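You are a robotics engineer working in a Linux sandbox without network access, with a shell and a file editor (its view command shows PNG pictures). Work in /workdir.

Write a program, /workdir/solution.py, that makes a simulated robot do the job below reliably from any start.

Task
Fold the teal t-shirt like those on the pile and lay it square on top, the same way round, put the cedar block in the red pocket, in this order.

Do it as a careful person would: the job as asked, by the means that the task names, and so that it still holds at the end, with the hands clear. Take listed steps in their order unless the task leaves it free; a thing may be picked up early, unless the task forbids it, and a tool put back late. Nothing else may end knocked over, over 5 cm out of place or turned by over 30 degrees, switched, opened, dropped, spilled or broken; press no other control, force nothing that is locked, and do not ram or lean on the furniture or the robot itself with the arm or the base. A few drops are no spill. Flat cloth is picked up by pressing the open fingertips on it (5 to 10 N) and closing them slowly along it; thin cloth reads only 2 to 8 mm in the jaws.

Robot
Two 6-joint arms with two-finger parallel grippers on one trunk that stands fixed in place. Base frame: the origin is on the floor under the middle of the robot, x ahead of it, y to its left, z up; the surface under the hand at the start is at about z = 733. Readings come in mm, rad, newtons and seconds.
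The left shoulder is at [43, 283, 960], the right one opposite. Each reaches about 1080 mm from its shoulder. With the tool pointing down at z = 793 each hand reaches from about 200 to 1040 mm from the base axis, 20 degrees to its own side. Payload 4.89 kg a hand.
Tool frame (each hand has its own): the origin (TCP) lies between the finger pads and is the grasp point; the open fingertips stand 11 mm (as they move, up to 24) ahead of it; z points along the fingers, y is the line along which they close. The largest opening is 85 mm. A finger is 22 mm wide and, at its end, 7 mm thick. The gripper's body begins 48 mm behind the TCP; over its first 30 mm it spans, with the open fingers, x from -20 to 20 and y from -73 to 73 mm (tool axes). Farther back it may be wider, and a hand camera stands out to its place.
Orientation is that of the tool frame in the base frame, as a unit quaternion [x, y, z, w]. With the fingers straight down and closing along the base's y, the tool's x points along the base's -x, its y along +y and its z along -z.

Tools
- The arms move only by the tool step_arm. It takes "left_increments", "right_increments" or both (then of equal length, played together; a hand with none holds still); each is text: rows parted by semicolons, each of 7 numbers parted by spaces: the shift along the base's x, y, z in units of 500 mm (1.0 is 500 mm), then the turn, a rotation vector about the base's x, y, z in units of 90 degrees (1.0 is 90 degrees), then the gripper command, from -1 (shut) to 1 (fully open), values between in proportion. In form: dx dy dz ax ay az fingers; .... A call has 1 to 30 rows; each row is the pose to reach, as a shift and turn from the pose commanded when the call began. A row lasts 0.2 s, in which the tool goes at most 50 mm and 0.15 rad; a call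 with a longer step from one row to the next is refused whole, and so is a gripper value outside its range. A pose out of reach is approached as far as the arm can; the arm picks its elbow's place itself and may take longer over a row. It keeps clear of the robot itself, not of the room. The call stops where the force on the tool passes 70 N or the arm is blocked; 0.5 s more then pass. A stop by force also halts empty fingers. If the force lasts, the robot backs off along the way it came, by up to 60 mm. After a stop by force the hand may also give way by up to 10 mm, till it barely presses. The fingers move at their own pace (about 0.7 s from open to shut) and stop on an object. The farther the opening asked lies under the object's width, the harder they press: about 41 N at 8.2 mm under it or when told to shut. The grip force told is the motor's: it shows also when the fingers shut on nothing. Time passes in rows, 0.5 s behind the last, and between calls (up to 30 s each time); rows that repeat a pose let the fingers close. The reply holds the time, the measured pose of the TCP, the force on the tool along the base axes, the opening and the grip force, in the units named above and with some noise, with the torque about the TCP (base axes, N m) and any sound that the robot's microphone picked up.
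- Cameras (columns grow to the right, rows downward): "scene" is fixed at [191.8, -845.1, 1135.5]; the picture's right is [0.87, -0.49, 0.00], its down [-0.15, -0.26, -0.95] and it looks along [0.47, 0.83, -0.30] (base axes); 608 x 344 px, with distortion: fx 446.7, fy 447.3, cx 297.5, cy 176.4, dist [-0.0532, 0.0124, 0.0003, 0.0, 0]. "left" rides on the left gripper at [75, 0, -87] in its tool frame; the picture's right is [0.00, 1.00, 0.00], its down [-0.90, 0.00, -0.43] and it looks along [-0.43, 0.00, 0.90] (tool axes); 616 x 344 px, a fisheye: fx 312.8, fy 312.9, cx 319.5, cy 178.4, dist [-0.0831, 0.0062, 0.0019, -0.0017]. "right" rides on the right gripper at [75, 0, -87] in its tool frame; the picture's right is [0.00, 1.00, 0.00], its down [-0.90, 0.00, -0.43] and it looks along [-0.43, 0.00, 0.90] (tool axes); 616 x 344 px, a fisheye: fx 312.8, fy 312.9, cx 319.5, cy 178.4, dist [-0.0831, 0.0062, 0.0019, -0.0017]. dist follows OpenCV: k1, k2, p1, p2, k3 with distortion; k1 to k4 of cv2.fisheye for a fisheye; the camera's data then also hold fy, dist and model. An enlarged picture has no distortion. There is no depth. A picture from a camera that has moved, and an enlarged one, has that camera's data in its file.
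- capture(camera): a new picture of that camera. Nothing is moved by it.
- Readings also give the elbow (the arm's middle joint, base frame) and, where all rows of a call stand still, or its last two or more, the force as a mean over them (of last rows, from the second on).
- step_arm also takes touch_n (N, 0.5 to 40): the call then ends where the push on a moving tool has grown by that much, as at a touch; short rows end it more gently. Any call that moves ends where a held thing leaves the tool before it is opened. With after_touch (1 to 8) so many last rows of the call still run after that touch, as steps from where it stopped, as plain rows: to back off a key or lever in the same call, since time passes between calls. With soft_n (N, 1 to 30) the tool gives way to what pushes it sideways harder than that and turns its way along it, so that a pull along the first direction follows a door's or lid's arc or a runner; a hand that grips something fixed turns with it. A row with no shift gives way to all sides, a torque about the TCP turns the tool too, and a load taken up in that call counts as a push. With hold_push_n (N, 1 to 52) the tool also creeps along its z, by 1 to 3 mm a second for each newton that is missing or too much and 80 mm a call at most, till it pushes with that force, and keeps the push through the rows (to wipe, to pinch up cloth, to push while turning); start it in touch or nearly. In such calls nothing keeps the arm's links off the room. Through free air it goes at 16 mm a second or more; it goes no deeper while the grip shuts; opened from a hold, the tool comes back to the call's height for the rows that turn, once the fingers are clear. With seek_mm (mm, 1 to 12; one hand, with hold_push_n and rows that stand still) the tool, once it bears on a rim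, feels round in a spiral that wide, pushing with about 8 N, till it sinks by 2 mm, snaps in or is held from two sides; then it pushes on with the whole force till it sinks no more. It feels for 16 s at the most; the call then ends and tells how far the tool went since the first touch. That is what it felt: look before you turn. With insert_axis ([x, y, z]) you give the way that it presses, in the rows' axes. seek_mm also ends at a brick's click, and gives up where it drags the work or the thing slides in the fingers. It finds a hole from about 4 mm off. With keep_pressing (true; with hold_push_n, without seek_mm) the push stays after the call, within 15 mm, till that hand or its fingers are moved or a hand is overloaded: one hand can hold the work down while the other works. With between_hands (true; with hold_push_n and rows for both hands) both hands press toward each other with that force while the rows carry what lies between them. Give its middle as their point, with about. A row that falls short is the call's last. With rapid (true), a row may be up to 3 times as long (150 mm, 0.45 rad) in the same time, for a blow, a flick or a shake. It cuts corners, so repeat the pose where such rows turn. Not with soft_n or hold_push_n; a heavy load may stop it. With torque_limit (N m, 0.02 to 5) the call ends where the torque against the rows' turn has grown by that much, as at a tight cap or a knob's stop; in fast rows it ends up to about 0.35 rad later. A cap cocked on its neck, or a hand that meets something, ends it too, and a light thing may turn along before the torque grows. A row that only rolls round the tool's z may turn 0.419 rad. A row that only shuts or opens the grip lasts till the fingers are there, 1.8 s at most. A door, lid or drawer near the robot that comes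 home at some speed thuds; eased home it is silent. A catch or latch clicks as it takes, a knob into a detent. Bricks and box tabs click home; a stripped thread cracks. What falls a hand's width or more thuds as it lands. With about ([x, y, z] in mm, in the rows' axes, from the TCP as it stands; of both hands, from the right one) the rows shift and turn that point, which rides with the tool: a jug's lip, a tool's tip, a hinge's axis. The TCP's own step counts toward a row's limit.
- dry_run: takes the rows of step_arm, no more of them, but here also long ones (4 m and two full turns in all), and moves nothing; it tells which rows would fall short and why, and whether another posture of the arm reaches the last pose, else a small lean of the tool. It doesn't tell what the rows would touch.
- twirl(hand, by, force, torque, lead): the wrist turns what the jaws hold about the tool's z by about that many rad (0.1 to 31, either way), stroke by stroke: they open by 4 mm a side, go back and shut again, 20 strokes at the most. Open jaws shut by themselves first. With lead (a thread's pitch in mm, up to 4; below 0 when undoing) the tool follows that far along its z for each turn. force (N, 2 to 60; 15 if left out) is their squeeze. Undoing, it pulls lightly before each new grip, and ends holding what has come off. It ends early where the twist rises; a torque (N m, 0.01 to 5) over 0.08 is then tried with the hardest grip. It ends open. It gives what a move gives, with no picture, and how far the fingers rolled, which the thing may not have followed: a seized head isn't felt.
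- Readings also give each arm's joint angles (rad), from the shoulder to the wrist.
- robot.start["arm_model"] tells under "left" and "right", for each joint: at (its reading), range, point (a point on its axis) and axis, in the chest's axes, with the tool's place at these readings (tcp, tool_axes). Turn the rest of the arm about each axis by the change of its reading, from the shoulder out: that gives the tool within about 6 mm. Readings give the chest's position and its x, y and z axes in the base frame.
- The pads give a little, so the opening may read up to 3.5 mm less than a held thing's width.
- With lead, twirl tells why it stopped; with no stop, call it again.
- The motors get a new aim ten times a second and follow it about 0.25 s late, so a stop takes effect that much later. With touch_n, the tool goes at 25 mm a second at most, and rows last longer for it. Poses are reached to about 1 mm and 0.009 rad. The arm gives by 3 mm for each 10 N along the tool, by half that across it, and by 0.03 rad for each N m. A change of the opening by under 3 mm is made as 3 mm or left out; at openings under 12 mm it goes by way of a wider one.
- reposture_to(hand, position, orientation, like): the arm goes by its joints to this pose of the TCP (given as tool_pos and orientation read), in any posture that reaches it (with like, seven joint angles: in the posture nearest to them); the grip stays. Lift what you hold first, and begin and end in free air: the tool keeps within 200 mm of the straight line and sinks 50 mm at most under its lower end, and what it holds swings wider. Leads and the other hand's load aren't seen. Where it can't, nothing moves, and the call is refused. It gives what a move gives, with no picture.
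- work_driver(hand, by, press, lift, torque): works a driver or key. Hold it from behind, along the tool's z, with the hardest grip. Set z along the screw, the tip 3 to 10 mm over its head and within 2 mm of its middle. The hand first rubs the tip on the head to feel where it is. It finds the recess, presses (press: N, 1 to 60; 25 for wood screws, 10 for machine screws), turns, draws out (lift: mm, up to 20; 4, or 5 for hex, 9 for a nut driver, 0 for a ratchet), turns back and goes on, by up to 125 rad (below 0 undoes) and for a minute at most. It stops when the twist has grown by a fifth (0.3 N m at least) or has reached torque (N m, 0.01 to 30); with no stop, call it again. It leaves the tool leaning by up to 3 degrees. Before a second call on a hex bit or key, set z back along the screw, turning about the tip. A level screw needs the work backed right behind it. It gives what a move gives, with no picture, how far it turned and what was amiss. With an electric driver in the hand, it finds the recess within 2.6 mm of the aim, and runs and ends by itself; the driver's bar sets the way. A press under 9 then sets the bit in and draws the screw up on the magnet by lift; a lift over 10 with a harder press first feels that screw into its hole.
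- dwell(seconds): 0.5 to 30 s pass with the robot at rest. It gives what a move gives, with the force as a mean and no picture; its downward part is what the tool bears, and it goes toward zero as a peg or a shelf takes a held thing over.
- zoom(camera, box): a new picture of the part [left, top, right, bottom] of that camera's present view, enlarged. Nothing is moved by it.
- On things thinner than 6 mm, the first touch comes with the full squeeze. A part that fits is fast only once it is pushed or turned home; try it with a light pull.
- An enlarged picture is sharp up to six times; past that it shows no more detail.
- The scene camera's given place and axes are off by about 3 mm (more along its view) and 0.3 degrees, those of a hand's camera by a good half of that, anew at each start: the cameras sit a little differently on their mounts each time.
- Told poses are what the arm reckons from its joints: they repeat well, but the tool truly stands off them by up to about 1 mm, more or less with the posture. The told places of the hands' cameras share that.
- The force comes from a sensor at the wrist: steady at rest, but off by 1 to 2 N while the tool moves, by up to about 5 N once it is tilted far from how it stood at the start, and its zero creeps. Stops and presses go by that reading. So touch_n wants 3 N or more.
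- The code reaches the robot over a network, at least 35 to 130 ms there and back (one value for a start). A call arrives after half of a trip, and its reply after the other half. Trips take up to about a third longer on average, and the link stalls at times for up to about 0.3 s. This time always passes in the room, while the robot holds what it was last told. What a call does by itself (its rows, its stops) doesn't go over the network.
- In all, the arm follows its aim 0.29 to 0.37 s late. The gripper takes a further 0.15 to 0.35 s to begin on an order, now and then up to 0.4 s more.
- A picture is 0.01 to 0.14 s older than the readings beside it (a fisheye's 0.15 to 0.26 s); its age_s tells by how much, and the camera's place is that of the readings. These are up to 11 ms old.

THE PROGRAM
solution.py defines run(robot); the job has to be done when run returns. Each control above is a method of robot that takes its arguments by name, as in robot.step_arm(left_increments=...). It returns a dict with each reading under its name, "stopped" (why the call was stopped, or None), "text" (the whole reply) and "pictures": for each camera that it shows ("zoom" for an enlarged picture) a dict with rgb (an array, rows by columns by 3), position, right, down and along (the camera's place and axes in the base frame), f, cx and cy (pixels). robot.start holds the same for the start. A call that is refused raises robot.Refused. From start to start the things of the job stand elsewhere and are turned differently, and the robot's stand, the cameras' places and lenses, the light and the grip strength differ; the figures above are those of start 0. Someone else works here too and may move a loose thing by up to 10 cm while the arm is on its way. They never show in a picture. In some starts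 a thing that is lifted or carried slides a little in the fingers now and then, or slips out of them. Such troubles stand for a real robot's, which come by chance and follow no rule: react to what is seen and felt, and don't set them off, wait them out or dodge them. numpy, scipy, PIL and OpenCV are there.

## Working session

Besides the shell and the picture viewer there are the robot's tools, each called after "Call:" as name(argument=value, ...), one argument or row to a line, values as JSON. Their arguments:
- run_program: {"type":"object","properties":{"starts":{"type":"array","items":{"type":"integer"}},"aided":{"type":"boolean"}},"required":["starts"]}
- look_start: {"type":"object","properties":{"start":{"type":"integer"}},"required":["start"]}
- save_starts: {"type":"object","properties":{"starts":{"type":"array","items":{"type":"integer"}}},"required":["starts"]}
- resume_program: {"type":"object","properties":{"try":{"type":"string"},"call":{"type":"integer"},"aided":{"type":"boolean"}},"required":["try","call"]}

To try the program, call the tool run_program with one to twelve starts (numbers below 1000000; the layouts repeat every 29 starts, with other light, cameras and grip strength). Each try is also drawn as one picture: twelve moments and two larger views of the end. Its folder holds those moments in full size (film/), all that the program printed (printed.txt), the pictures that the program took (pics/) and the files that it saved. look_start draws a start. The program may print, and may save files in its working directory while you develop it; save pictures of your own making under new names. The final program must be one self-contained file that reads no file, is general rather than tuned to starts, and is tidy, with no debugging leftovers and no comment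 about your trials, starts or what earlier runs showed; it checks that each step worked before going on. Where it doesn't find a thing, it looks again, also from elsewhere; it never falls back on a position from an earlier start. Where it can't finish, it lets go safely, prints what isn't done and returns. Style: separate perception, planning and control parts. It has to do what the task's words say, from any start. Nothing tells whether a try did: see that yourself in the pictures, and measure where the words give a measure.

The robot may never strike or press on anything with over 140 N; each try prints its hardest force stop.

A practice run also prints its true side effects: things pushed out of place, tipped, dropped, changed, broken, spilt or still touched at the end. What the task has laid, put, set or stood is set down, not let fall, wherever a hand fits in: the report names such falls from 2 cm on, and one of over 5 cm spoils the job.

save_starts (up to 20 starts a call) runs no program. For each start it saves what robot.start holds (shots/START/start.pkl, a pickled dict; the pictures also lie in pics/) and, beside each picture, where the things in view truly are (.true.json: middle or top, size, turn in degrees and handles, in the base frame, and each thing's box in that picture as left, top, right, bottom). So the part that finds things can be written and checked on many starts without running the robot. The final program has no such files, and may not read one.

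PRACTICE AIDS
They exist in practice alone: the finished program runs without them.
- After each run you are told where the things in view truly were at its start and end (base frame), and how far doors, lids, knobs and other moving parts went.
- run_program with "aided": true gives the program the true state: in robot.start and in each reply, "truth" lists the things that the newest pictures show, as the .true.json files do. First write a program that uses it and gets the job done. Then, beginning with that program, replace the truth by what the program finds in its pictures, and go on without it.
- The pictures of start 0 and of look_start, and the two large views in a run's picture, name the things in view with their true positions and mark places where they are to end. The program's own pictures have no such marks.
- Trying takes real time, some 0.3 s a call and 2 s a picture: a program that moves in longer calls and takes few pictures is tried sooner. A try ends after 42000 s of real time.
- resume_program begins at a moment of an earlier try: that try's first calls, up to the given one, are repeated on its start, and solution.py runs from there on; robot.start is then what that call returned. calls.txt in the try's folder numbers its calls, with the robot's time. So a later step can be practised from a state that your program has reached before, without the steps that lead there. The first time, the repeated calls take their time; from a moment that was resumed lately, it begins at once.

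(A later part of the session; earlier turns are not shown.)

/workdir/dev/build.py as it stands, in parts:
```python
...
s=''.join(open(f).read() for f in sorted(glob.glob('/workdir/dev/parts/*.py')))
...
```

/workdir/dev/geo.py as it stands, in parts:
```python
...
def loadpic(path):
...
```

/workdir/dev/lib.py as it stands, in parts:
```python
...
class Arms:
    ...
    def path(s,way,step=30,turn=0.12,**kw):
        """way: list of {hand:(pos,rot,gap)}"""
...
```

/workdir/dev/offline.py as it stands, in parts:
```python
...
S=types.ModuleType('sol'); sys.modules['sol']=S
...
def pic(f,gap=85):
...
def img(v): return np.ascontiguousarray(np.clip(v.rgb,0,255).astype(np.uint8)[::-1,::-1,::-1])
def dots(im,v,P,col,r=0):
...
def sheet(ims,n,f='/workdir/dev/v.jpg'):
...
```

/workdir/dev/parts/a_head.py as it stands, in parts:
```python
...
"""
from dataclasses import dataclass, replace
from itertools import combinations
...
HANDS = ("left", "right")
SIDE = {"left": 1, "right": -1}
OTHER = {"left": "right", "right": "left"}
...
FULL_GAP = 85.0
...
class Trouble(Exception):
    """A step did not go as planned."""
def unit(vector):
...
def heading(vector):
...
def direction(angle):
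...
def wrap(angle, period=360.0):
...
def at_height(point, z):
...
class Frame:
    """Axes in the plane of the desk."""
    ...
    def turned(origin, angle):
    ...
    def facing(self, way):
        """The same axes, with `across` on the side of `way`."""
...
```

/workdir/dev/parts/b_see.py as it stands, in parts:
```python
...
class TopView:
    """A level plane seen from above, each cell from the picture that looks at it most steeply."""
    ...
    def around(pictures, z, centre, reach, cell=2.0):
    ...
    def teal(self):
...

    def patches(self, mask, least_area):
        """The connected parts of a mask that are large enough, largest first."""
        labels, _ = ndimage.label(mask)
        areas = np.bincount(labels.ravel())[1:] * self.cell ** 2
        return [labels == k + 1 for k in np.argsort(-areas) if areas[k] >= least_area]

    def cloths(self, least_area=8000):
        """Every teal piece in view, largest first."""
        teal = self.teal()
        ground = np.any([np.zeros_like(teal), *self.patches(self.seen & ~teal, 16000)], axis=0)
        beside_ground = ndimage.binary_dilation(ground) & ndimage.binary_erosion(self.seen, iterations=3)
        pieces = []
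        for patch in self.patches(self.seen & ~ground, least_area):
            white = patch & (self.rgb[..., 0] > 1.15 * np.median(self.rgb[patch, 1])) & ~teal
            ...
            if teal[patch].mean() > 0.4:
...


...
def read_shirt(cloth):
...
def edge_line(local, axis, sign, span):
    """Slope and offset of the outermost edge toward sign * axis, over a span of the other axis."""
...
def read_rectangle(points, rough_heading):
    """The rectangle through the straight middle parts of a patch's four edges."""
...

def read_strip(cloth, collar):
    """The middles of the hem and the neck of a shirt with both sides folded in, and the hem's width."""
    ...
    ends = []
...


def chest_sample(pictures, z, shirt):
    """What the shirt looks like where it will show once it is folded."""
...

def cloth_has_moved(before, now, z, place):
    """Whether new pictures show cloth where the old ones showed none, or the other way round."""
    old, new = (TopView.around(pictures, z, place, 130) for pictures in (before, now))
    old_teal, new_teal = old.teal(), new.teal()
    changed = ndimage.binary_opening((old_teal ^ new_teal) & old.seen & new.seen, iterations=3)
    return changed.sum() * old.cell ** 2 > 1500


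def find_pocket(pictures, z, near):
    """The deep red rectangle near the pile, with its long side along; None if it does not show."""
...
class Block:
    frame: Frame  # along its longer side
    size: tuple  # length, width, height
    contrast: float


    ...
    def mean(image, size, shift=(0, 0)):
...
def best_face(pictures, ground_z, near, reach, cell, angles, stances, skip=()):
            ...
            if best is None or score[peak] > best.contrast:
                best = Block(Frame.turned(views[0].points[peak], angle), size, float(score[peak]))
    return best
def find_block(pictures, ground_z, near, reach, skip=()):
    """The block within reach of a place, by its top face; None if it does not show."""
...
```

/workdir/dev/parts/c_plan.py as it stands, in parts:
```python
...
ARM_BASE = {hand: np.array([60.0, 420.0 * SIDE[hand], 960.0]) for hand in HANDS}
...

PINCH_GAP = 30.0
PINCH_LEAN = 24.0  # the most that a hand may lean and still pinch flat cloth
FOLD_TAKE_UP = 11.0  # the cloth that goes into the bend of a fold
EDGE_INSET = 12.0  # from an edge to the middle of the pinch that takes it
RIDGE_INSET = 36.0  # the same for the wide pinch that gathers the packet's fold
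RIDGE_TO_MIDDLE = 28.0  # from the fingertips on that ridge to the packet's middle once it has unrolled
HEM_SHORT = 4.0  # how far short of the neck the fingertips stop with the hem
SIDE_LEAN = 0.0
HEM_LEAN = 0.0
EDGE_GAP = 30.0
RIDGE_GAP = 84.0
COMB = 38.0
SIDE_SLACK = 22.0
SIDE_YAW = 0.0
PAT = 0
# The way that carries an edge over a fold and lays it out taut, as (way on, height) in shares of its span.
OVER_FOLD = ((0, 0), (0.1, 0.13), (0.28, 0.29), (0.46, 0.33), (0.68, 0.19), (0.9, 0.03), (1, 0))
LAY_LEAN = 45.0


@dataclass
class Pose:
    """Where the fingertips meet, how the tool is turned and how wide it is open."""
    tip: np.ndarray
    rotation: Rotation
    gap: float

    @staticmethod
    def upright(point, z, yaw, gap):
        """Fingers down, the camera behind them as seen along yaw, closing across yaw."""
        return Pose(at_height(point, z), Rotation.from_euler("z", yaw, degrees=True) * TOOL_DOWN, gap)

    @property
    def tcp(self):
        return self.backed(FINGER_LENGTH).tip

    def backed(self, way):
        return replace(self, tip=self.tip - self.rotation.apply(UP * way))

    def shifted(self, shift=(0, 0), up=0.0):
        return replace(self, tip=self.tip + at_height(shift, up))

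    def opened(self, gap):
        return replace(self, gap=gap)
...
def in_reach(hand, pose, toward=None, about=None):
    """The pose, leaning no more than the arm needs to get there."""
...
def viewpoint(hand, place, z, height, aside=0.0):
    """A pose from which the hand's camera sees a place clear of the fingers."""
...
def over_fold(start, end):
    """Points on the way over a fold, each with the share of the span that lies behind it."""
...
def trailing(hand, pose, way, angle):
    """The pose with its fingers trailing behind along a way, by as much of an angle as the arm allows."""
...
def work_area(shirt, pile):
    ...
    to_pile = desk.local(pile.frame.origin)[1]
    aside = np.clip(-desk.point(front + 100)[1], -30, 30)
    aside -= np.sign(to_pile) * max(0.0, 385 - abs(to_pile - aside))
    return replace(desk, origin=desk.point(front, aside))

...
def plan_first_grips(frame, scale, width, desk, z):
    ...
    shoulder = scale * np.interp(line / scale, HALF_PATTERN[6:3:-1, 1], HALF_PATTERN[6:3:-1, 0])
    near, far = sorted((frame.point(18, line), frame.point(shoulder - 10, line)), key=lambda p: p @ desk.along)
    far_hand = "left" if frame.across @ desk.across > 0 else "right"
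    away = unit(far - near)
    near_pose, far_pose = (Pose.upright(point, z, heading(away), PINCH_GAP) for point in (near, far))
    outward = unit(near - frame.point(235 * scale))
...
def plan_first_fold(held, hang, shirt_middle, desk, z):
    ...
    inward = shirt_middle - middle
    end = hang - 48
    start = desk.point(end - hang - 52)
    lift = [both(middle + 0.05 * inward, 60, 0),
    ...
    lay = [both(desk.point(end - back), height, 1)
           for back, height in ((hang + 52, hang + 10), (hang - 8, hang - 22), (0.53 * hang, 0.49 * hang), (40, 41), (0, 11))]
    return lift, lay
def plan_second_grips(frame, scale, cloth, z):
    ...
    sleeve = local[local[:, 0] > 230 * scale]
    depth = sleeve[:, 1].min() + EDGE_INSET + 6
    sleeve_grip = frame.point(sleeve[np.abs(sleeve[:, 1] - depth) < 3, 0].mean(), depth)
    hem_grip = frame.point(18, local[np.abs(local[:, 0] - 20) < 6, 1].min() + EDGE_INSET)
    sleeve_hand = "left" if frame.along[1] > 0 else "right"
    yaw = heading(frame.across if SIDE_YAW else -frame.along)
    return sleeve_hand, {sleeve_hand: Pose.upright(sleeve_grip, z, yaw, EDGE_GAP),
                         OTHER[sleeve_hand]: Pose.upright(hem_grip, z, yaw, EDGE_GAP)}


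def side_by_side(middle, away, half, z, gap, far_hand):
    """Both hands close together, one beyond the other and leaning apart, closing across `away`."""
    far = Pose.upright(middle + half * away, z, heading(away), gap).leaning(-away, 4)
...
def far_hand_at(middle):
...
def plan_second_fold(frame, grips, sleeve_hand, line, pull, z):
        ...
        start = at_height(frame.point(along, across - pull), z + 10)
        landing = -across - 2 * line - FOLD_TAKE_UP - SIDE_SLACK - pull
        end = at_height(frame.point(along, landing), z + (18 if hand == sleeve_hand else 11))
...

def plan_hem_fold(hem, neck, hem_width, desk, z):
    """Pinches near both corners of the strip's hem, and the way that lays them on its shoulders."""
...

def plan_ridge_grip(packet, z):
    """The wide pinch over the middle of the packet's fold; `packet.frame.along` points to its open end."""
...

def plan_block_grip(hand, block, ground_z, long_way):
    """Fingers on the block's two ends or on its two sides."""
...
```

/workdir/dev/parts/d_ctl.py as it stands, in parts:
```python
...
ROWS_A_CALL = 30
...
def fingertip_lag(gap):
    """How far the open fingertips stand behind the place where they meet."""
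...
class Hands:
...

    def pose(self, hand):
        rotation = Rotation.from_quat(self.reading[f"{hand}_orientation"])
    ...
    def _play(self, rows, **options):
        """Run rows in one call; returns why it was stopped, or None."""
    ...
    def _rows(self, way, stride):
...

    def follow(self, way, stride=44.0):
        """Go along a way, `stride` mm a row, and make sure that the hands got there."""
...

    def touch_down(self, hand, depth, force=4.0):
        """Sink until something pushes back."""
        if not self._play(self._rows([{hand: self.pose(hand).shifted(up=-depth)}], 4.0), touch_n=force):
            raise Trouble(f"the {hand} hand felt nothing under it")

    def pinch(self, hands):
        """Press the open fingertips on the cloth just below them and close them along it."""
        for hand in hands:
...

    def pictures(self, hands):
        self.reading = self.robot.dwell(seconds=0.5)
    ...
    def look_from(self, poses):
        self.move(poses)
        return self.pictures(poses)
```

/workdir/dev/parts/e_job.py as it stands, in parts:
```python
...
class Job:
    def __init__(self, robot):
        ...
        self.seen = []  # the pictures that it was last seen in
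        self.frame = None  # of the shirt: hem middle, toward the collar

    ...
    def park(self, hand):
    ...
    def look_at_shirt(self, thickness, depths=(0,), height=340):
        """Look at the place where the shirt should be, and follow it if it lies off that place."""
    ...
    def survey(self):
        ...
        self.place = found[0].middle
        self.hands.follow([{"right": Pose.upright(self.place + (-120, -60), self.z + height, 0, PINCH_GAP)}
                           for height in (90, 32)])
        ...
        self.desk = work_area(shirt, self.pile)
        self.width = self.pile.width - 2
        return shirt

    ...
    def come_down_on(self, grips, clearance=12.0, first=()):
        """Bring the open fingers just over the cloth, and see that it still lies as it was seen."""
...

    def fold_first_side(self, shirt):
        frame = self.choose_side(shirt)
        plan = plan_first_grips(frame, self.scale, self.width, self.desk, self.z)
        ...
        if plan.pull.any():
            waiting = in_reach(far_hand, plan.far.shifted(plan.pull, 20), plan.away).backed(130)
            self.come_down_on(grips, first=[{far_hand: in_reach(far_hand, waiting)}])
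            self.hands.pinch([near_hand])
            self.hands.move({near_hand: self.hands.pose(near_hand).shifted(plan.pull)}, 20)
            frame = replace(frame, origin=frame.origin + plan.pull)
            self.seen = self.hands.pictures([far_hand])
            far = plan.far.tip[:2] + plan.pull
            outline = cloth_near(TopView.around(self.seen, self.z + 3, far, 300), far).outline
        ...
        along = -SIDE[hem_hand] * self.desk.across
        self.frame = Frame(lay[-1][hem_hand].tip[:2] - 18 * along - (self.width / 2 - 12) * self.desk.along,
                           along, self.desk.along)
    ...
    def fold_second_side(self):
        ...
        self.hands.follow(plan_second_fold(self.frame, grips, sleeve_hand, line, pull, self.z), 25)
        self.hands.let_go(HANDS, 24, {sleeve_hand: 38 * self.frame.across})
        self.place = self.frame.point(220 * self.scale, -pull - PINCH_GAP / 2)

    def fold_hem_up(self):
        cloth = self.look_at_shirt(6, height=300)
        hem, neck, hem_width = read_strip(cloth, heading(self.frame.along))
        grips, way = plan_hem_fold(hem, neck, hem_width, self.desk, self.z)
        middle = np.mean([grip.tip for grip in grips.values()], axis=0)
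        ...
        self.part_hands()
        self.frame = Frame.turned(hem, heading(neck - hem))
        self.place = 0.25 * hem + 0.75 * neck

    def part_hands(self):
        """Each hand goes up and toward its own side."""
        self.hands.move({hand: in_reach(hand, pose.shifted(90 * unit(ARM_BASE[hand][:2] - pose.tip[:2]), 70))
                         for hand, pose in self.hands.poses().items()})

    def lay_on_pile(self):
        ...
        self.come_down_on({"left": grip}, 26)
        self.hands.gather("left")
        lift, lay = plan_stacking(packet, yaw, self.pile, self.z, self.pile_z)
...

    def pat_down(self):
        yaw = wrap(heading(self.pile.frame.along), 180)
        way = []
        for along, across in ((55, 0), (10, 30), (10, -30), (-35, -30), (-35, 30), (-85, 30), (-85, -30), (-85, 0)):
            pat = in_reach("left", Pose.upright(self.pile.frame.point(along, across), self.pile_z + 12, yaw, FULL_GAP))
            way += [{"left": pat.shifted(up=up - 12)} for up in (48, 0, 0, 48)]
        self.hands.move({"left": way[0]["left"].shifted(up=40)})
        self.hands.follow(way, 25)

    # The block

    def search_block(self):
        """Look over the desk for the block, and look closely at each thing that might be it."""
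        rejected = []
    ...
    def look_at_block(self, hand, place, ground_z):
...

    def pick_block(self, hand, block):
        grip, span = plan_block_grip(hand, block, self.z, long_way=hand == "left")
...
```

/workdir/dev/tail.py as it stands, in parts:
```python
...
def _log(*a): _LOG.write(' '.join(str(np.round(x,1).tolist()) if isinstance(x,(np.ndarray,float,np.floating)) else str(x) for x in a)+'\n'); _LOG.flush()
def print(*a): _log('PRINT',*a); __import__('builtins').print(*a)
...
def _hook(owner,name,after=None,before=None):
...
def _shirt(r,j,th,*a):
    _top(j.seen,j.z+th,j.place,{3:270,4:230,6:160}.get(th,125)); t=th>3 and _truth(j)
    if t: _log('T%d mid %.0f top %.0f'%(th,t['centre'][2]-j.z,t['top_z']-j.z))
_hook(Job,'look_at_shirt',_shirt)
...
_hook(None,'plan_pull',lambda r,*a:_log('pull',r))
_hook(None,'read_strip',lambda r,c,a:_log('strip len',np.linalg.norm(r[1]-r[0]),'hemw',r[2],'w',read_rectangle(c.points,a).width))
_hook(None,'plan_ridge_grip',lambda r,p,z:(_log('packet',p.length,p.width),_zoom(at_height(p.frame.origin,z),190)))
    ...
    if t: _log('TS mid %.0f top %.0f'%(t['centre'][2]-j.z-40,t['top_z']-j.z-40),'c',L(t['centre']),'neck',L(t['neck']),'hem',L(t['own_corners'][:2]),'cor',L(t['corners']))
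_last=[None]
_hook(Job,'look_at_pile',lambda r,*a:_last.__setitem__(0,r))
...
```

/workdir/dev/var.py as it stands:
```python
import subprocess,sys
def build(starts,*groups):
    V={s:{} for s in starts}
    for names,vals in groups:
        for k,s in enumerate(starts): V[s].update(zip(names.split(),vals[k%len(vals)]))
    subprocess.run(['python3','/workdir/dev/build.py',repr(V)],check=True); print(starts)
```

View /workdir/dev/v.jpg

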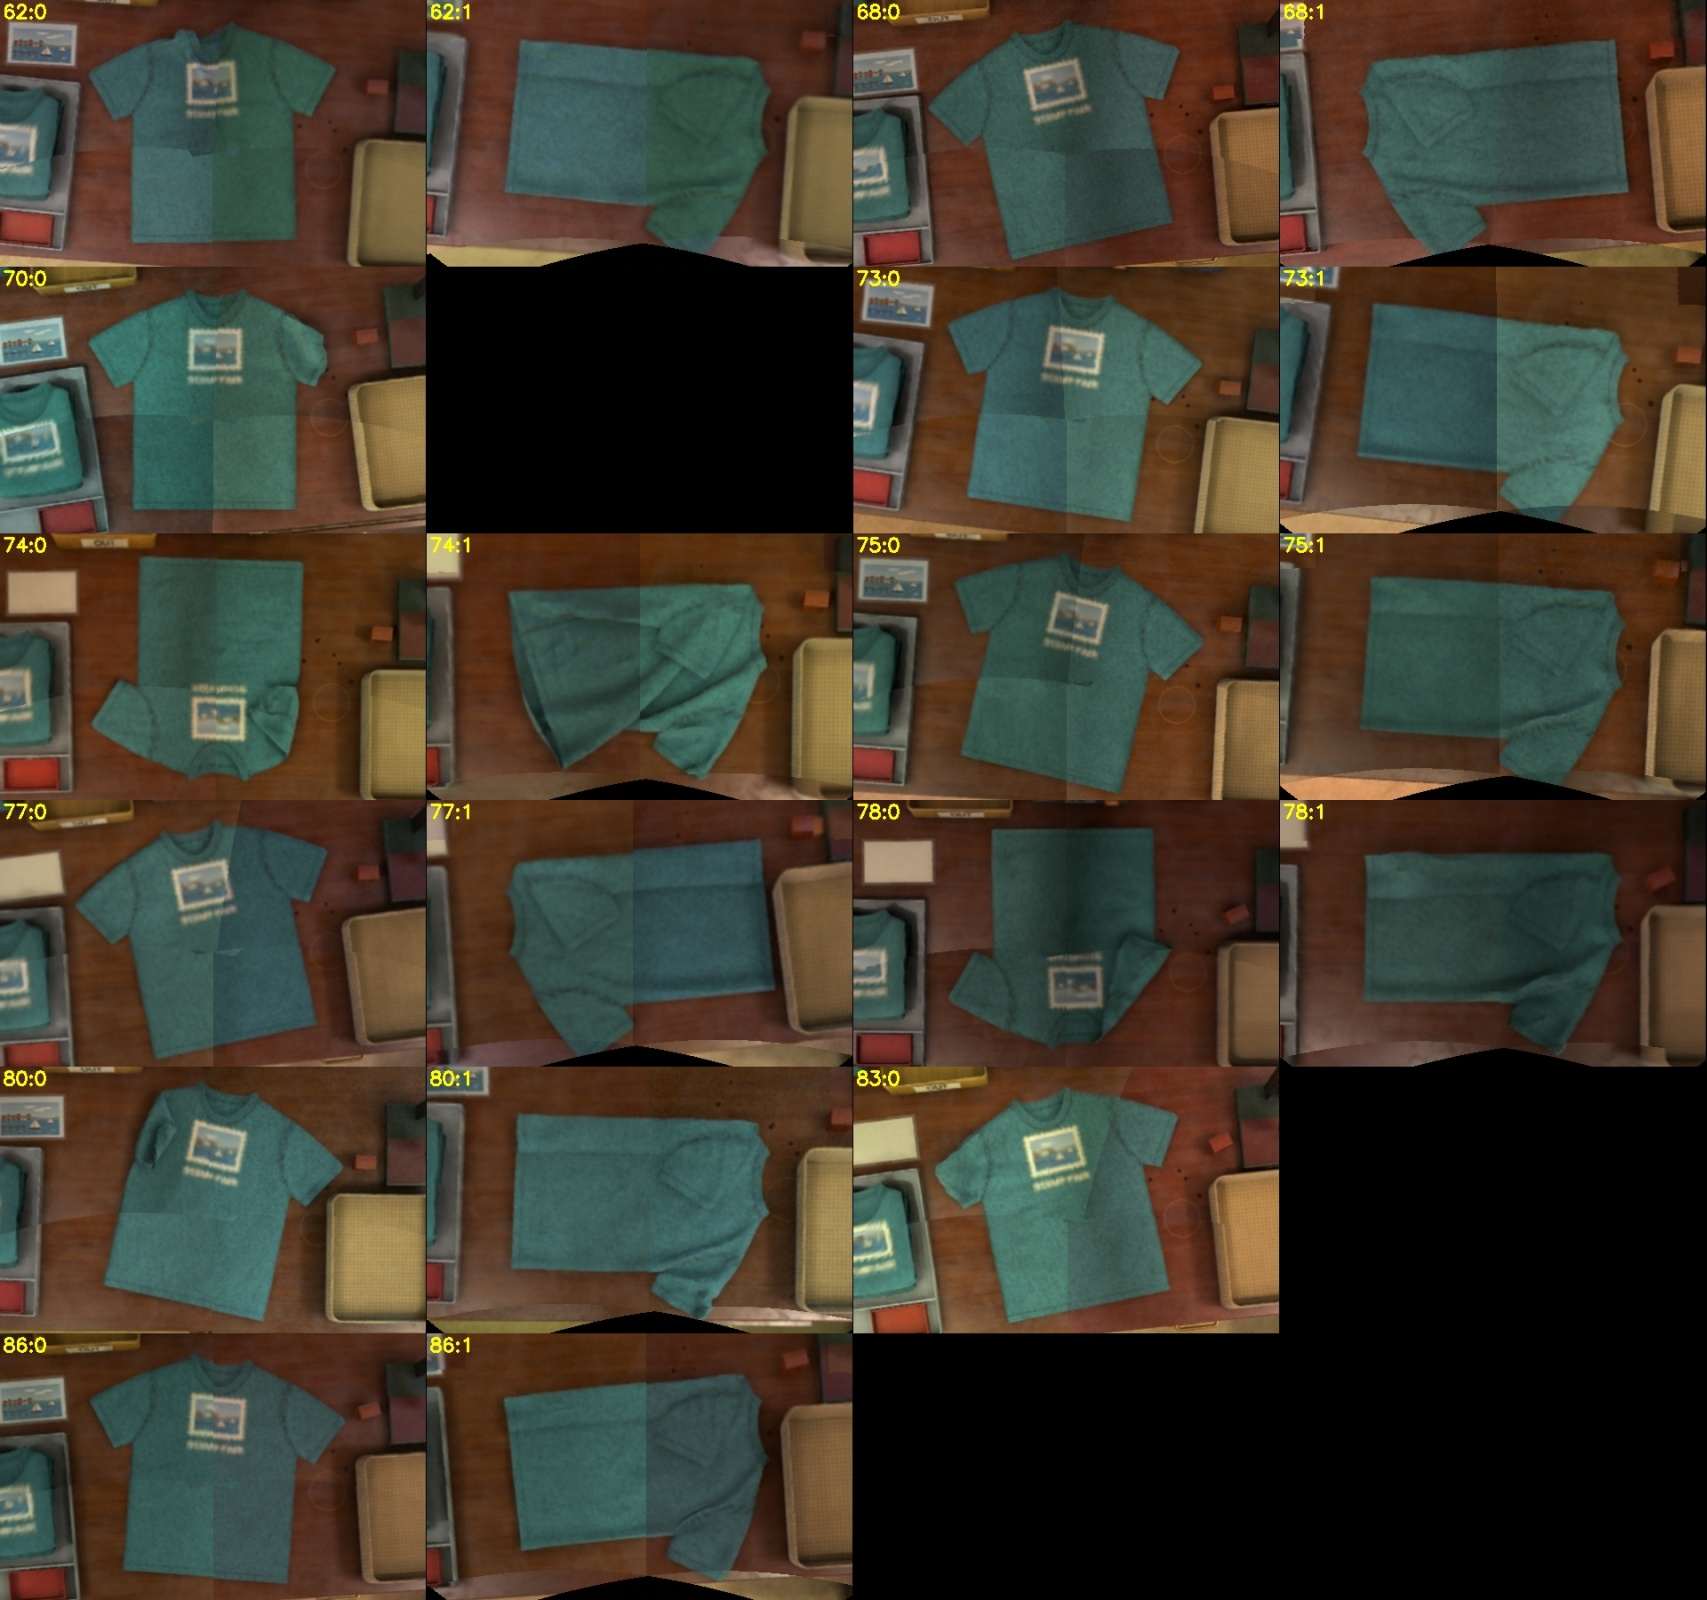

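```bash
cd /workdir/dev && cat > t.py <<'E'
from offline import *
fs=[f for f in sorted(glob.glob('/workdir/runs/014_start60/pics/*.png')) if '/000' not in f]
v=S.TopView.around([pic(f) for f in fs[:4]],733,(720,100),(480,800),3.); a=img(v)
for c in v.cloths(20000): print(c.middle,c.area,len(c.printed)*9); dots(a,v,c.outline,(0,0,255)); dots(a,v,c.printed,(255,0,255))
ims=[cv2.resize(a,(616,344))]
fs=sorted(glob.glob('/workdir/runs/014_start70/pics/*.png'))
ims+=[cv2.imread(f) for f in fs[-2:]]
fs=sorted(glob.glob('/workdir/runs/014_start74/pics/*.png')); print([f[-13:] for f in fs[12:17]])
ims+=[cv2.imread(f) for f in fs[13:16]]
sheet([cv2.resize(i,(616,344)) for i in ims],3)
E
python3 t.py
```

```text
[752.51301821 -48.98060613] 151749.0 5391
[761.16298633 390.67928496] 25677.0 0
['030_right.png', '034_right.png', '/044_left.png', '/047_left.png', '/063_left.png']
```

View /workdir/dev/v.jpg

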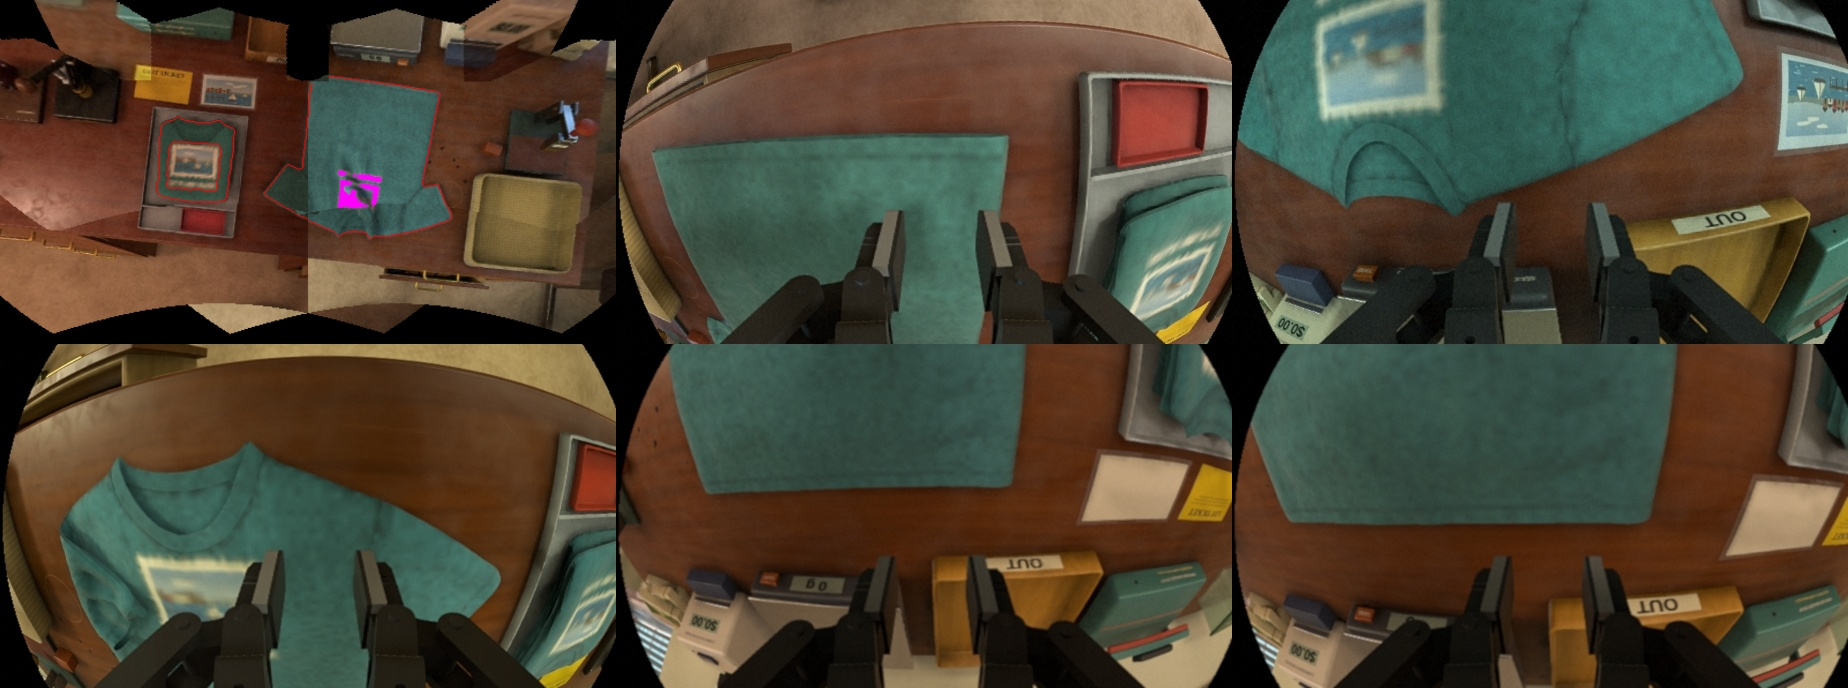

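```bash
cd /workdir && cat > dev/ed.py <<'E'
class F:
    def __init__(s,p): s.p='/workdir/dev/'+({'a':'parts/a_head.py','b':'parts/b_see.py','c':'parts/c_plan.py','d':'parts/d_ctl.py','e':'parts/e_job.py','t':'tail.py'}[p]); s.s=open(s.p).read()
    def rep(s,a,b):
        assert s.s.count(a)==1,(s.s.count(a),a); s.s=s.s.replace(a,b); open(s.p,'w').write(s.s)
    def span(s,a,z,b):
        i=s.s.index(a); j=s.s.index(z,i+1) if z else len(s.s); s.s=s.s[:i]+b+s.s[j:]; open(s.p,'w').write(s.s)
E
cd dev && python3 - <<'E'
from ed import F
f=F('b')
f.rep("*self.patches(self.seen & ~teal, 16000)], axis=0)","*self.patches(outside, 16000)], axis=0)")
f.rep('''        teal = self.teal()
        ground''','''        teal = self.teal()
        outside = self.seen & ~ndimage.binary_fill_holes(teal)
        ground''')
f.rep('''    def patches(self''','''    def wood(self):
        return (self.rgb[..., 0] > 1.25 * self.rgb[..., 1]) & self.seen

    def patches(self''')
f.span('def cloth_has_moved','def find_pocket','''def cloth_has_moved(before, now, z, place):
    """Whether new pictures show cloth where the old ones showed the desk, or the other way round."""
    old, new = (TopView.around(pictures, z, place, 100) for pictures in (before, now))
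    changed = ndimage.binary_opening(old.teal() & new.wood() | old.wood() & new.teal(), iterations=3)
    return changed.sum() * old.cell ** 2 > 1200


''')
f.span('def read_strip','def chest_sample','''@dataclass
class Strip:
    """A shirt with both sides folded in."""
    frame: Frame  # hem middle, toward the collar
    length: float  # up to the neck
    width: float
    corners: list  # of the hem


def read_strip(cloth, collar):
    outline = read_rectangle(cloth.points, collar)
    local = outline.frame.local(cloth.points)
    ends = []
    for sign, share in ((-1, 0.42), (1, 0.25)):
        span = sorted((0.1 * sign * outline.length, 0.45 * sign * outline.length))
        end = edge_line(local, 0, sign, (-share * outline.width, share * outline.width))
        sides = [np.polyval(edge_line(local, 1, side, span), end[1]) for side in (1, -1)]
        ends.append([outline.frame.point(np.polyval(end, side), side) for side in sides])
    hem, neck = np.mean(ends, axis=1)
    return Strip(Frame.turned(hem, heading(neck - hem)), np.linalg.norm(neck - hem), outline.width, ends[0])


''')

f=F('c')
f.span('PINCH_GAP = ','# The way that carries','''PINCH_LEAN = 24.0  # the most that a hand may lean and still pinch flat cloth
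FOLD_GAP = 42.0  # of a pinch on a fold line
EDGE_GAP = 34.0  # of a pinch on an edge
EDGE_INSET = 14.0  # from that edge to the middle of the pinch
SLEEVE_GAP = 36.0
SLEEVE_INSET = 22.0
SLEEVE_SHIFT = 4.0
SLEEVE_SLACK = 30.0
HEM_SLACK = 44.0
FOLD_TAKE_UP = 5.0  # the cloth that goes into half the bend of a fold
RIDGE_GAP = 84.0
RIDGE_INSET = 32.0  # the same for the wide pinch that gathers the packet's fold
RIDGE_TO_MIDDLE = 36.0  # from the fingertips on that ridge to the packet's middle once it has unrolled
HEM_OVER = 12.0  # how far past the neck the fingertips go with the hem
HEM_HEIGHT = 34.0
SIDE_LEAN = 40.0
HEM_LEAN = 30.0
COMB = 0.0
PAT = 1
SLOW = 0
PILE_TO_WORK = 374.0  # from the pile's middle to that of a shirt laid beside it, with room for the hands
''')
f.span('''    aside = np.clip(-desk''','''    return replace(desk''','''    aside = np.clip(to_pile - np.sign(to_pile) * PILE_TO_WORK, -100, 100)
''')
f.rep("frame.point(18, line), frame.point(shoulder - 10, line)","frame.point(24, line), frame.point(shoulder - 15, line)")
f.rep("heading(away), PINCH_GAP) for point","heading(away), FOLD_GAP) for point")
f.span('''    depth = sleeve[:, 1].min()''','def side_by_side','''    depth = sleeve[:, 1].min()
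    tip = sleeve[sleeve[:, 1] < depth + 4, 0].mean()
    sleeve_grip = frame.point(tip + SLEEVE_SHIFT, depth + SLEEVE_INSET)
    hem_grip = frame.point(20, local[np.abs(local[:, 0] - 22) < 6, 1].min() + EDGE_INSET)
    sleeve_hand = "left" if frame.along[1] > 0 else "right"
    yaw = heading(-frame.along)
    return sleeve_hand, {sleeve_hand: Pose.upright(sleeve_grip, z, yaw, SLEEVE_GAP),
                         OTHER[sleeve_hand]: Pose.upright(hem_grip, z, yaw, EDGE_GAP)}


''')
f.rep("FOLD_TAKE_UP - SIDE_SLACK - pull","(SLEEVE_SLACK if hand == sleeve_hand else HEM_SLACK) - pull")
f.span('def plan_hem_fold','def plan_ridge_grip','''def plan_hem_fold(strip, desk, z):
    """Pinches near both corners of the strip's hem, and the way that lays them on its shoulders."""
    frame = strip.frame.facing(desk.along)
    far_hand = far_hand_at(frame.point(strip.length / 2))
    near, far = sorted(strip.corners, key=lambda corner: corner @ frame.across)
    half = max(np.linalg.norm(far - near) / 2 - 24, 56)
    start = at_height(frame.point(EDGE_INSET), z + 4)
    end = at_height(frame.point(strip.length + HEM_OVER), z + HEM_HEIGHT)
    grips, _ = side_by_side(start[:2], unit(far - near), half, z, EDGE_GAP, far_hand)
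    way = []
    for point, share in over_fold(start, end)[1:]:
        poses, _ = side_by_side(point[:2], frame.across, half + 3, point[2], 0, far_hand)
        way.append({hand: trailing(hand, pose, frame.along, HEM_LEAN * max(0.0, 2 * share - 1))
                    for hand, pose in poses.items()})
    return grips, way


''')
f.rep("    end = hang - 48\n    start = desk.point(end - hang - 52)","    end = hang - 28\n    start = desk.point(end - hang - 72)")
f.rep("(hang + 52, hang + 10)","(hang + 72, hang + 10)")
f.span('def plan_block_grip',None,'''def plan_pats(pile, z):
    """Open fingertips all over the top of the pile, from the collar out to the fold."""
    yaw = wrap(heading(pile.frame.along), 180)
    places = [pile.frame.point(along * pile.length, across * pile.width * (-1) ** row)
              for row, along in enumerate((0.3, 0.1, -0.1, -0.27, -0.41)) for across in (-0.19, 0, 0.19)
              if across or row % 3]
    return [in_reach("left", Pose.upright(place, z, yaw, FULL_GAP)) for place in places]


def plan_block_grip(hand, block, long_way):
    """Fingers on the block's two ends or on its two sides."""
    closing = block.frame.along if long_way else block.frame.across
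    yaw = wrap(heading(closing) - 90 + 25 * SIDE[hand], 180) - 25 * SIDE[hand]
    span = block.size[0 if long_way else 1]
    grip = Pose.upright(block.frame.origin, block.top_z - block.size[2] + BLOCK_GRIP_HEIGHT, yaw, span + 18)
    return in_reach(hand, grip, direction(yaw)), span


''')
f.rep("PAT = 1\n","PAT = 1\nBLOCK_GRIP_HEIGHT = 10.0  # of the fingertips over the block's foot\n")

f=F('b')
f.rep('''    size: tuple  # length, width, height
''','''    size: tuple  # length, width, height
    top_z: float
''')
f.rep("angle), size, float(score[peak]))","angle), size, ground_z + size[2], float(score[peak]))")

f=F('d')
f.span('    def follow(','    def pictures(','''    def follow(self, way, stride=44.0, tolerance=18.0):
        """Go along a way, `stride` mm a row, and make sure that the hands got there."""
        rows = self._rows(way, stride)
        for first in range(0, len(rows), ROWS_A_CALL):
            part = rows[first:first + ROWS_A_CALL]
            stopped = self._play(part)
            if stopped:
                raise Trouble(f"a move was cut short: {stopped}")
            if any(np.linalg.norm(self.pose(hand).tip - pose.tip) > tolerance for hand, pose in part[-1].items()):
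                raise Trouble("a hand did not get where it was sent")

    def move(self, poses, stride=44.0):
        self.follow([poses], stride)

    def move_toward(self, poses, stride=44.0):
        """Like move, where it does not matter if the arms fall short."""
        self.follow([poses], stride, np.inf)

    def touch_down(self, hand, depth, force=4.0):
        """Sink until something pushes back."""
        if not self._play(self._rows([{hand: self.pose(hand).shifted(up=-depth)}], 4.0), touch_n=force):
            raise Trouble(f"the {hand} hand felt nothing under it")

    def pinch(self, hands):
        """Press the open fingertips on the cloth just below them and close them along it."""
        if SLOW:
            return self.gather(hands)
        for hand in hands:
            self.touch_down(hand, 34)
        self._play([{hand: pose.shifted(up=-2) for hand, pose in self.poses(hands).items()}])
        self._play([{hand: pose.shifted(up=fingertip_lag(pose.gap) - 1.7).opened(0)
                     for hand, pose in self.poses(hands).items()}])
        self._confirm_cloth(hands)

    def gather(self, hands):
        """Like a pinch, from wide open: the hands rise as their fingertips swing forward."""
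        columns = {}
        steps = int((max(self.asked_gap[hand] for hand in hands) - 14) / 6)
        for hand in hands:
            self.touch_down(hand, 56)
        for hand, start in self.poses(hands).items():
            gaps = np.linspace(start.gap, 18, steps + 1)
            poses = [start.backed(fingertip_lag(start.gap) - fingertip_lag(before) + 0.1 * k).opened(gap)
                     for k, (before, gap) in enumerate(zip(gaps, gaps[1:]), 1)]
            columns[hand] = [start] * 3 + poses + [poses[-1].opened(0)]
        self._play([dict(zip(columns, row)) for row in zip(*columns.values())], hold_push_n=9)
        self._confirm_cloth(hands)

    def _confirm_cloth(self, hands):
        self._play([{hand: pose.shifted(up=7) for hand, pose in self.poses(hands).items()}] * 3)
        if any(self.gap(hand) < 0.7 for hand in hands):
            raise Trouble("a pinch missed the cloth")

    def let_go(self, hands, gap=28.0, stroke=None):
        """Open and draw back; `stroke` gives hands that first brush a curled edge flat."""
        self.move_toward({hand: pose.opened(gap) for hand, pose in self.poses(hands).items()})
        brushed = {hand: pose.shifted((stroke or {}).get(hand, (0, 0))) for hand, pose in self.poses(hands).items()}
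        drawn = {hand: pose.backed(40) for hand, pose in brushed.items()}
        self.follow([brushed, drawn, {hand: pose.shifted(up=35) for hand, pose in drawn.items()}], 22, np.inf)

''')
f.rep('''        self.move(poses)
        return self.pictures''','''        self.move_toward(poses)
        return self.pictures''')

f=F('e')
f.rep("0, PINCH_GAP)}","0, 30)}")
f.rep("self.width = self.pile.width - 2","self.width = self.pile.width - 2")
f.rep('''            waiting = in_reach(far_hand, plan.far.shifted(plan.pull, 20), plan.away).backed(130)
            self.come_down_on(grips, first=[{far_hand: in_reach(far_hand, waiting)}])
''','''            self.park(far_hand)
            self.come_down_on(grips)
''')
f.rep('''            self.seen = self.hands.pictures([far_hand])
''','''            above = in_reach(far_hand, plan.far.shifted(plan.pull, 20), plan.away).backed(130)
            self.hands.move_toward({far_hand: in_reach(far_hand, above.shifted(200 * frame.across, 40))})
            self.seen = self.hands.look_from({far_hand: in_reach(far_hand, above)})
''')
f.rep("tip[:2] - 18 * along - (self.width / 2 - 12)","tip[:2] - 24 * along - (self.width / 2 - 16)")
f.rep("self.hands.let_go(HANDS, 24, {sleeve_hand: 38 * self.frame.across})","self.hands.let_go(HANDS, 28, {sleeve_hand: COMB * self.frame.across})")
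f.rep("-pull - PINCH_GAP / 2)","-pull - EDGE_GAP / 2)")
f.rep('''        hem, neck, hem_width = read_strip(cloth, heading(self.frame.along))
        grips, way = plan_hem_fold(hem, neck, hem_width, self.desk, self.z)''','''        strip = read_strip(cloth, heading(self.frame.along))
        grips, way = plan_hem_fold(strip, self.desk, self.z)''')
f.rep('''        self.frame = Frame.turned(hem, heading(neck - hem))
        self.place = 0.25 * hem + 0.75 * neck''','''        self.frame = strip.frame
        self.place = strip.frame.point(0.75 * strip.length)''')
f.rep('''        self.hands.move({hand: in_reach(hand, pose.shifted(90 * unit(ARM_BASE[hand][:2] - pose.tip[:2]), 70))
                         for hand, pose in self.hands.poses().items()})
''','''        self.hands.move_toward({hand: pose.shifted(90 * unit(ARM_BASE[hand][:2] - pose.tip[:2]), 70)
                                for hand, pose in self.hands.poses().items()})

    def get_clear(self):
        """Set down what the hands hold, and take them out of the way."""
        holding = [hand for hand in HANDS if self.hands.holds(hand)]
        for hand in holding:
            with suppress(Trouble):
                self.hands.touch_down(hand, self.hands.pose(hand).tip[2] - self.z - 6)
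        for hand in HANDS:
            if self.hands.pose(hand).tip[2] < self.z + 110:
                with suppress(Trouble):
                    self.hands.let_go([hand], min(max(self.hands.gap(hand) + 14, 34), FULL_GAP))
        with suppress(Trouble):
            self.part_hands()

    def attempt(self, step, tries=3):
        """Do a step, which begins with a fresh look, until it has worked."""
        for tries_left in reversed(range(tries)):
            try:
                return step()
            except Trouble:
                self.get_clear()
                if not tries_left:
                    raise
''')
f.rep('self.hands.gather("left")','self.hands.gather(["left"])')
f.rep('''        self.width = self.pile.width - 2
        return shirt''','''        self.width = self.pile.width - 2
        self.spread = shirt''')
f.rep('''    def fold_first_side(self, shirt):
''','''    def fold_first_side(self):
        shirt, self.spread = self.spread or read_shirt(self.look_at_shirt(3, (-130, 130))), None
''')
f.rep('''        self.frame = None ''','''        self.spread = None  # the Shirt as the survey saw it, until a hand goes for it
        self.block_place = None  # where the block was last known to be
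        self.frame = None ''')
f.span('    def pat_down','    # The block','''    def pat_down(self):
        pats = plan_pats(self.pile, self.pile_z + 42)
        self.hands.move({"left": pats[0].shifted(up=40)})
        if PAT == 1:
            return self.hands.follow([{"left": pat.shifted(up=-depth)} for pat in pats for depth in (0, 48, 48, 0)], 25)
        way = []
        for pat in pats:
            self.hands.follow([*way, {"left": pat}, {"left": pat.shifted(up=-32)}], 25)
            self.hands.touch_down("left", 50, 6)
            way = [{"left": pat}]
        self.hands.follow(way)

''')
f.span('    def pick_block',None,'''    def locate_block(self):
        """The block and the hand on its side: where it was left or lost, else anywhere."""
        if self.block_place is not None:
            hand = "left" if self.desk.local(self.block_place)[1] > -120 else "right"
            self.park(OTHER[hand])
            block = self.look_at_block(hand, self.block_place, self.z)
            if block:
                return hand, block
        return self.search_block()

    def locate_pocket(self):
        for along, across in ((-150, 0), (-150, -120), (-150, 120), (0, 0)):
            near = self.pile.frame.origin + along * self.desk.along + across * self.desk.across
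            pictures = self.hands.look_from({"left": viewpoint("left", near, self.z, 240)})
            pocket = find_pocket(pictures, self.z + 12, near)
            if pocket:
                return pocket
        raise Trouble("the red pocket was not found")

    def pick_block(self, hand, block):
        self.block_place = block.frame.origin
        grip, _ = plan_block_grip(hand, block, long_way=hand == "left")
        self.hands.move_toward({hand: in_reach(hand, grip.shifted(up=130))})
        pictures = self.hands.look_from({hand: grip.shifted(up=60)})
        again = find_block(pictures, block.top_z - block.size[2], block.frame.origin, 60)
        if again is None or np.linalg.norm(again.frame.origin - block.frame.origin) > 9:
            raise Trouble("the block has been moved")
        grip, span = plan_block_grip(hand, block, long_way=hand == "left")
        self.hands.move({hand: grip}, 20)
        self.hands.follow([{hand: grip.opened(span - 12)}] * 2)
        if abs(self.hands.gap(hand) - span) > 6:
            raise Trouble("the fingers missed the block")

    def carry_block(self, hand, places, yaw, ground_z):
        """Carry the block low by way of some places, and set it down at the last."""
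        held = self.hands.pose(hand)
        poses = [Pose.upright(place, self.z + BLOCK_GRIP_HEIGHT + 26, yaw, held.gap) for place in places]
        low = replace(poses[-1], tip=at_height(places[-1], ground_z + BLOCK_GRIP_HEIGHT + 16))
        try:
            self.hands.follow([{hand: pose} for pose in (held.shifted(up=26), *(in_reach(hand, p) for p in poses), low)], 22)
            self.hands.touch_down(hand, 28)
        finally:
            self.block_place = self.hands.pose(hand).tip[:2]
        self.hands.let_go([hand], self.hands.gap(hand) + 14)

    def pocket_block(self):
        hand, block = self.locate_block()
        if hand == "right":
            self.pick_block(hand, block)
            clear_of_neighbours = self.desk.point(self.desk.local(block.frame.origin)[0], -170)
            self.carry_block(hand, [clear_of_neighbours, self.desk.point(10, 0)], heading(self.desk.across), self.z)
            self.park(hand)
        else:
            self.block_place = block.frame.origin
        pocket = self.locate_pocket()
        hand, block = self.locate_block()
        if hand != "left":
            raise Trouble("the block is out of the left hand's reach")
        self.pick_block(hand, block)
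        beside_pocket = self.desk.point(self.desk.local(pocket.frame.origin)[0], 100)
        self.carry_block(hand, [beside_pocket, pocket.frame.origin], wrap(heading(pocket.frame.across), 180), self.z + 5)
        self.hands.look_from({hand: viewpoint(hand, pocket.frame.origin, self.z, 150)})
        self.park(hand)


def run(robot):
    job = Job(robot)
    try:
        for step in (job.survey, job.fold_first_side, job.fold_second_side, job.fold_hem_up, job.lay_on_pile,
                     job.pat_down, job.check_stack):
            job.attempt(step)
        job.attempt(job.pocket_block, 6)
    except Trouble as trouble:
        print("Not done:", trouble)
''')
F('a').rep("from dataclasses","from contextlib import suppress\nfrom dataclasses")
f=F('d')
f.rep('''    def pose(self, hand):''','''    def holds(self, hand):
        return self.gap(hand) > self.asked_gap[hand] + 0.7 and self.reading[f"{hand}_grasp_force"] > 5

    def pose(self, hand):''')
f.span('    def touch_down','    def pinch','''    def touch_down(self, hand, depth, force=4.0):
        """Sink until something pushes back."""
        rows = self._rows([{hand: self.pose(hand).shifted(up=-depth)}], max(4.0, depth / (ROWS_A_CALL - 1)))
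        if not self._play(rows, touch_n=force):
            raise Trouble(f"the {hand} hand felt nothing under it")

''')
f=F('t')
f.rep("_log('strip len',np.linalg.norm(r[1]-r[0]),'hemw',r[2],'w',read_rectangle(c.points,a).width)","_log('strip %.0f hemw %.0f w %.0f'%(r.length,np.linalg.norm(r.corners[0]-r.corners[1]),r.width))")
f.rep("t['top_z']-j.z))","t['top_z']-j.z),*(['neck,hem',j.frame.local(np.array([t['neck'],*t['own_corners'][:2]])[:,:2])[:,0].round()] if th==13 else []))")
f.rep("_last=[None]","_hook(Hands,'touch_down',lambda r,h,hand,d,f=4:f==6 and _log('pat %.0f'%(h.pose(hand).tip[2]+13-_J[0].pile_z)))\n_last=[None]")
E
python3 -c "
from var import *
build([87+l for l in (2,10,12,16,20,22,25,28)],
 ('SLOW PAT',[(0,1),(1,2),(0,2),(1,1)]),
 ('SLEEVE_GAP SLEEVE_INSET SLEEVE_SHIFT COMB',[(36,22,4,0),(36,22,4,0),(42,30,6,0),(42,30,6,0),(36,22,-4,30),(36,22,-4,30),(42,22,0,30),(42,22,0,30)]))"
python3 -m pyflakes ../solution.py 2>/dev/null; cat > fake.py <<'E'
# replays an earlier run's pictures with ideal motion: catches plain code errors
import sys,glob,os,pickle,numpy as np
sys.path.insert(0,'/workdir/dev')
from geo import loadpic
from scipy.spatial.transform import Rotation as R
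run=sys.argv[1]; os.makedirs('/tmp/f_start1',exist_ok=True); os.chdir('/tmp/f_start1')
import types; S=types.ModuleType('sol'); sys.modules['sol']=S; exec(compile(open('/workdir/solution.py').read(),'solution.py','exec'),S.__dict__)
Z=float([l for l in open(run+'/log.txt') if l.startswith('survey')][0].split()[2])
class Robot:
    class Refused(Exception): pass
    def __init__(s):
        s.start=pickle.load(open('/workdir/shots/1/start.pkl','rb')); s.start.pop('truth',0); s.r=dict(s.start,stopped=None); s.p={h:[f for f in sorted(glob.glob(f'{run}/pics/*_{h}.png'))][1:] for h in S.HANDS}
    def step_arm(s,touch_n=None,**k):
        r=s.r=dict(s.r,stopped='touch' if touch_n else None)
        for h in S.HANDS:
            if h+'_increments' in k:
                a=np.array([[float(x) for x in l.split()] for l in k[h+'_increments'].split(';')]); assert len(a)<=30
                d=np.diff(np.vstack([np.zeros(7),a]),axis=0); assert np.linalg.norm(d[:,:3],axis=1).max()<=.1,'long row'
                p=np.array(r[h+'_tool_pos'])+a[-1,:3]*500
                if touch_n: p[2]=max(p[2],Z+26.3)
                r[h+'_tool_pos']=p; r[h+'_orientation']=(R.from_rotvec(a[-1,3:6]*np.pi/2)*R.from_quat(r[h+'_orientation'])).as_quat()
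                g=(a[-1,6]+1)*42.5; r[h+'_finger_gap']=3 if g<1 else g+12 if S._J[0].block_place is not None and g<29 else g
        r['t']+=len(a)*.2+.6; return r
    def dwell(s,seconds): return s.r
    def capture(s,camera):
        p=np.array(s.r[camera+'_tool_pos'])+R.from_quat(s.r[camera+'_orientation']).apply([75,0,-87]); L=s.p[camera]
        c=loadpic(L.pop(0) if len(L)>1 else L[0]); return {'pictures':{camera:c}}
    def zoom(s,**k): return {'pictures':{'zoom':{'rgb':np.ones((30,40,3))*9}}}
S.run(Robot()); print(open('log.txt').read())
E
python3 fake.py /workdir/runs/013_start30 | tr '\n' ';'
```

```text
[89, 97, 99, 103, 107, 109, 112, 115]
var;done survey t22 w1;survey z 736.5 pile 44.0 [674.7, 445.5] 3.7 215.4 180.7;side [0.1, -1.0] sc 0.993 {1: 0, -1: 1};grip l 3.0 r 3.0;done fold_first_side t48 w1;half 97.4 turn 0.9;pull 100.0;grip l 3.0 r 3.0;done fold_second_side t70 w1;strip 425 hemw 185 w 183;grip l 3.0 r 3.0;done fold_hem_up t95 w1;packet 209.0 188.0;grip l 3.0;done lay_on_pile t127 w1;stack [-112.7, -104.5] [130.8, 96.3] pile 107.1 90.0;block [834.9, -274.2] 94.0 (40, 28, 26) 0.42;block [537.4, 5.7] 94.0 (40, 28, 26) 0.29;done pocket_block t203 w2;;
```

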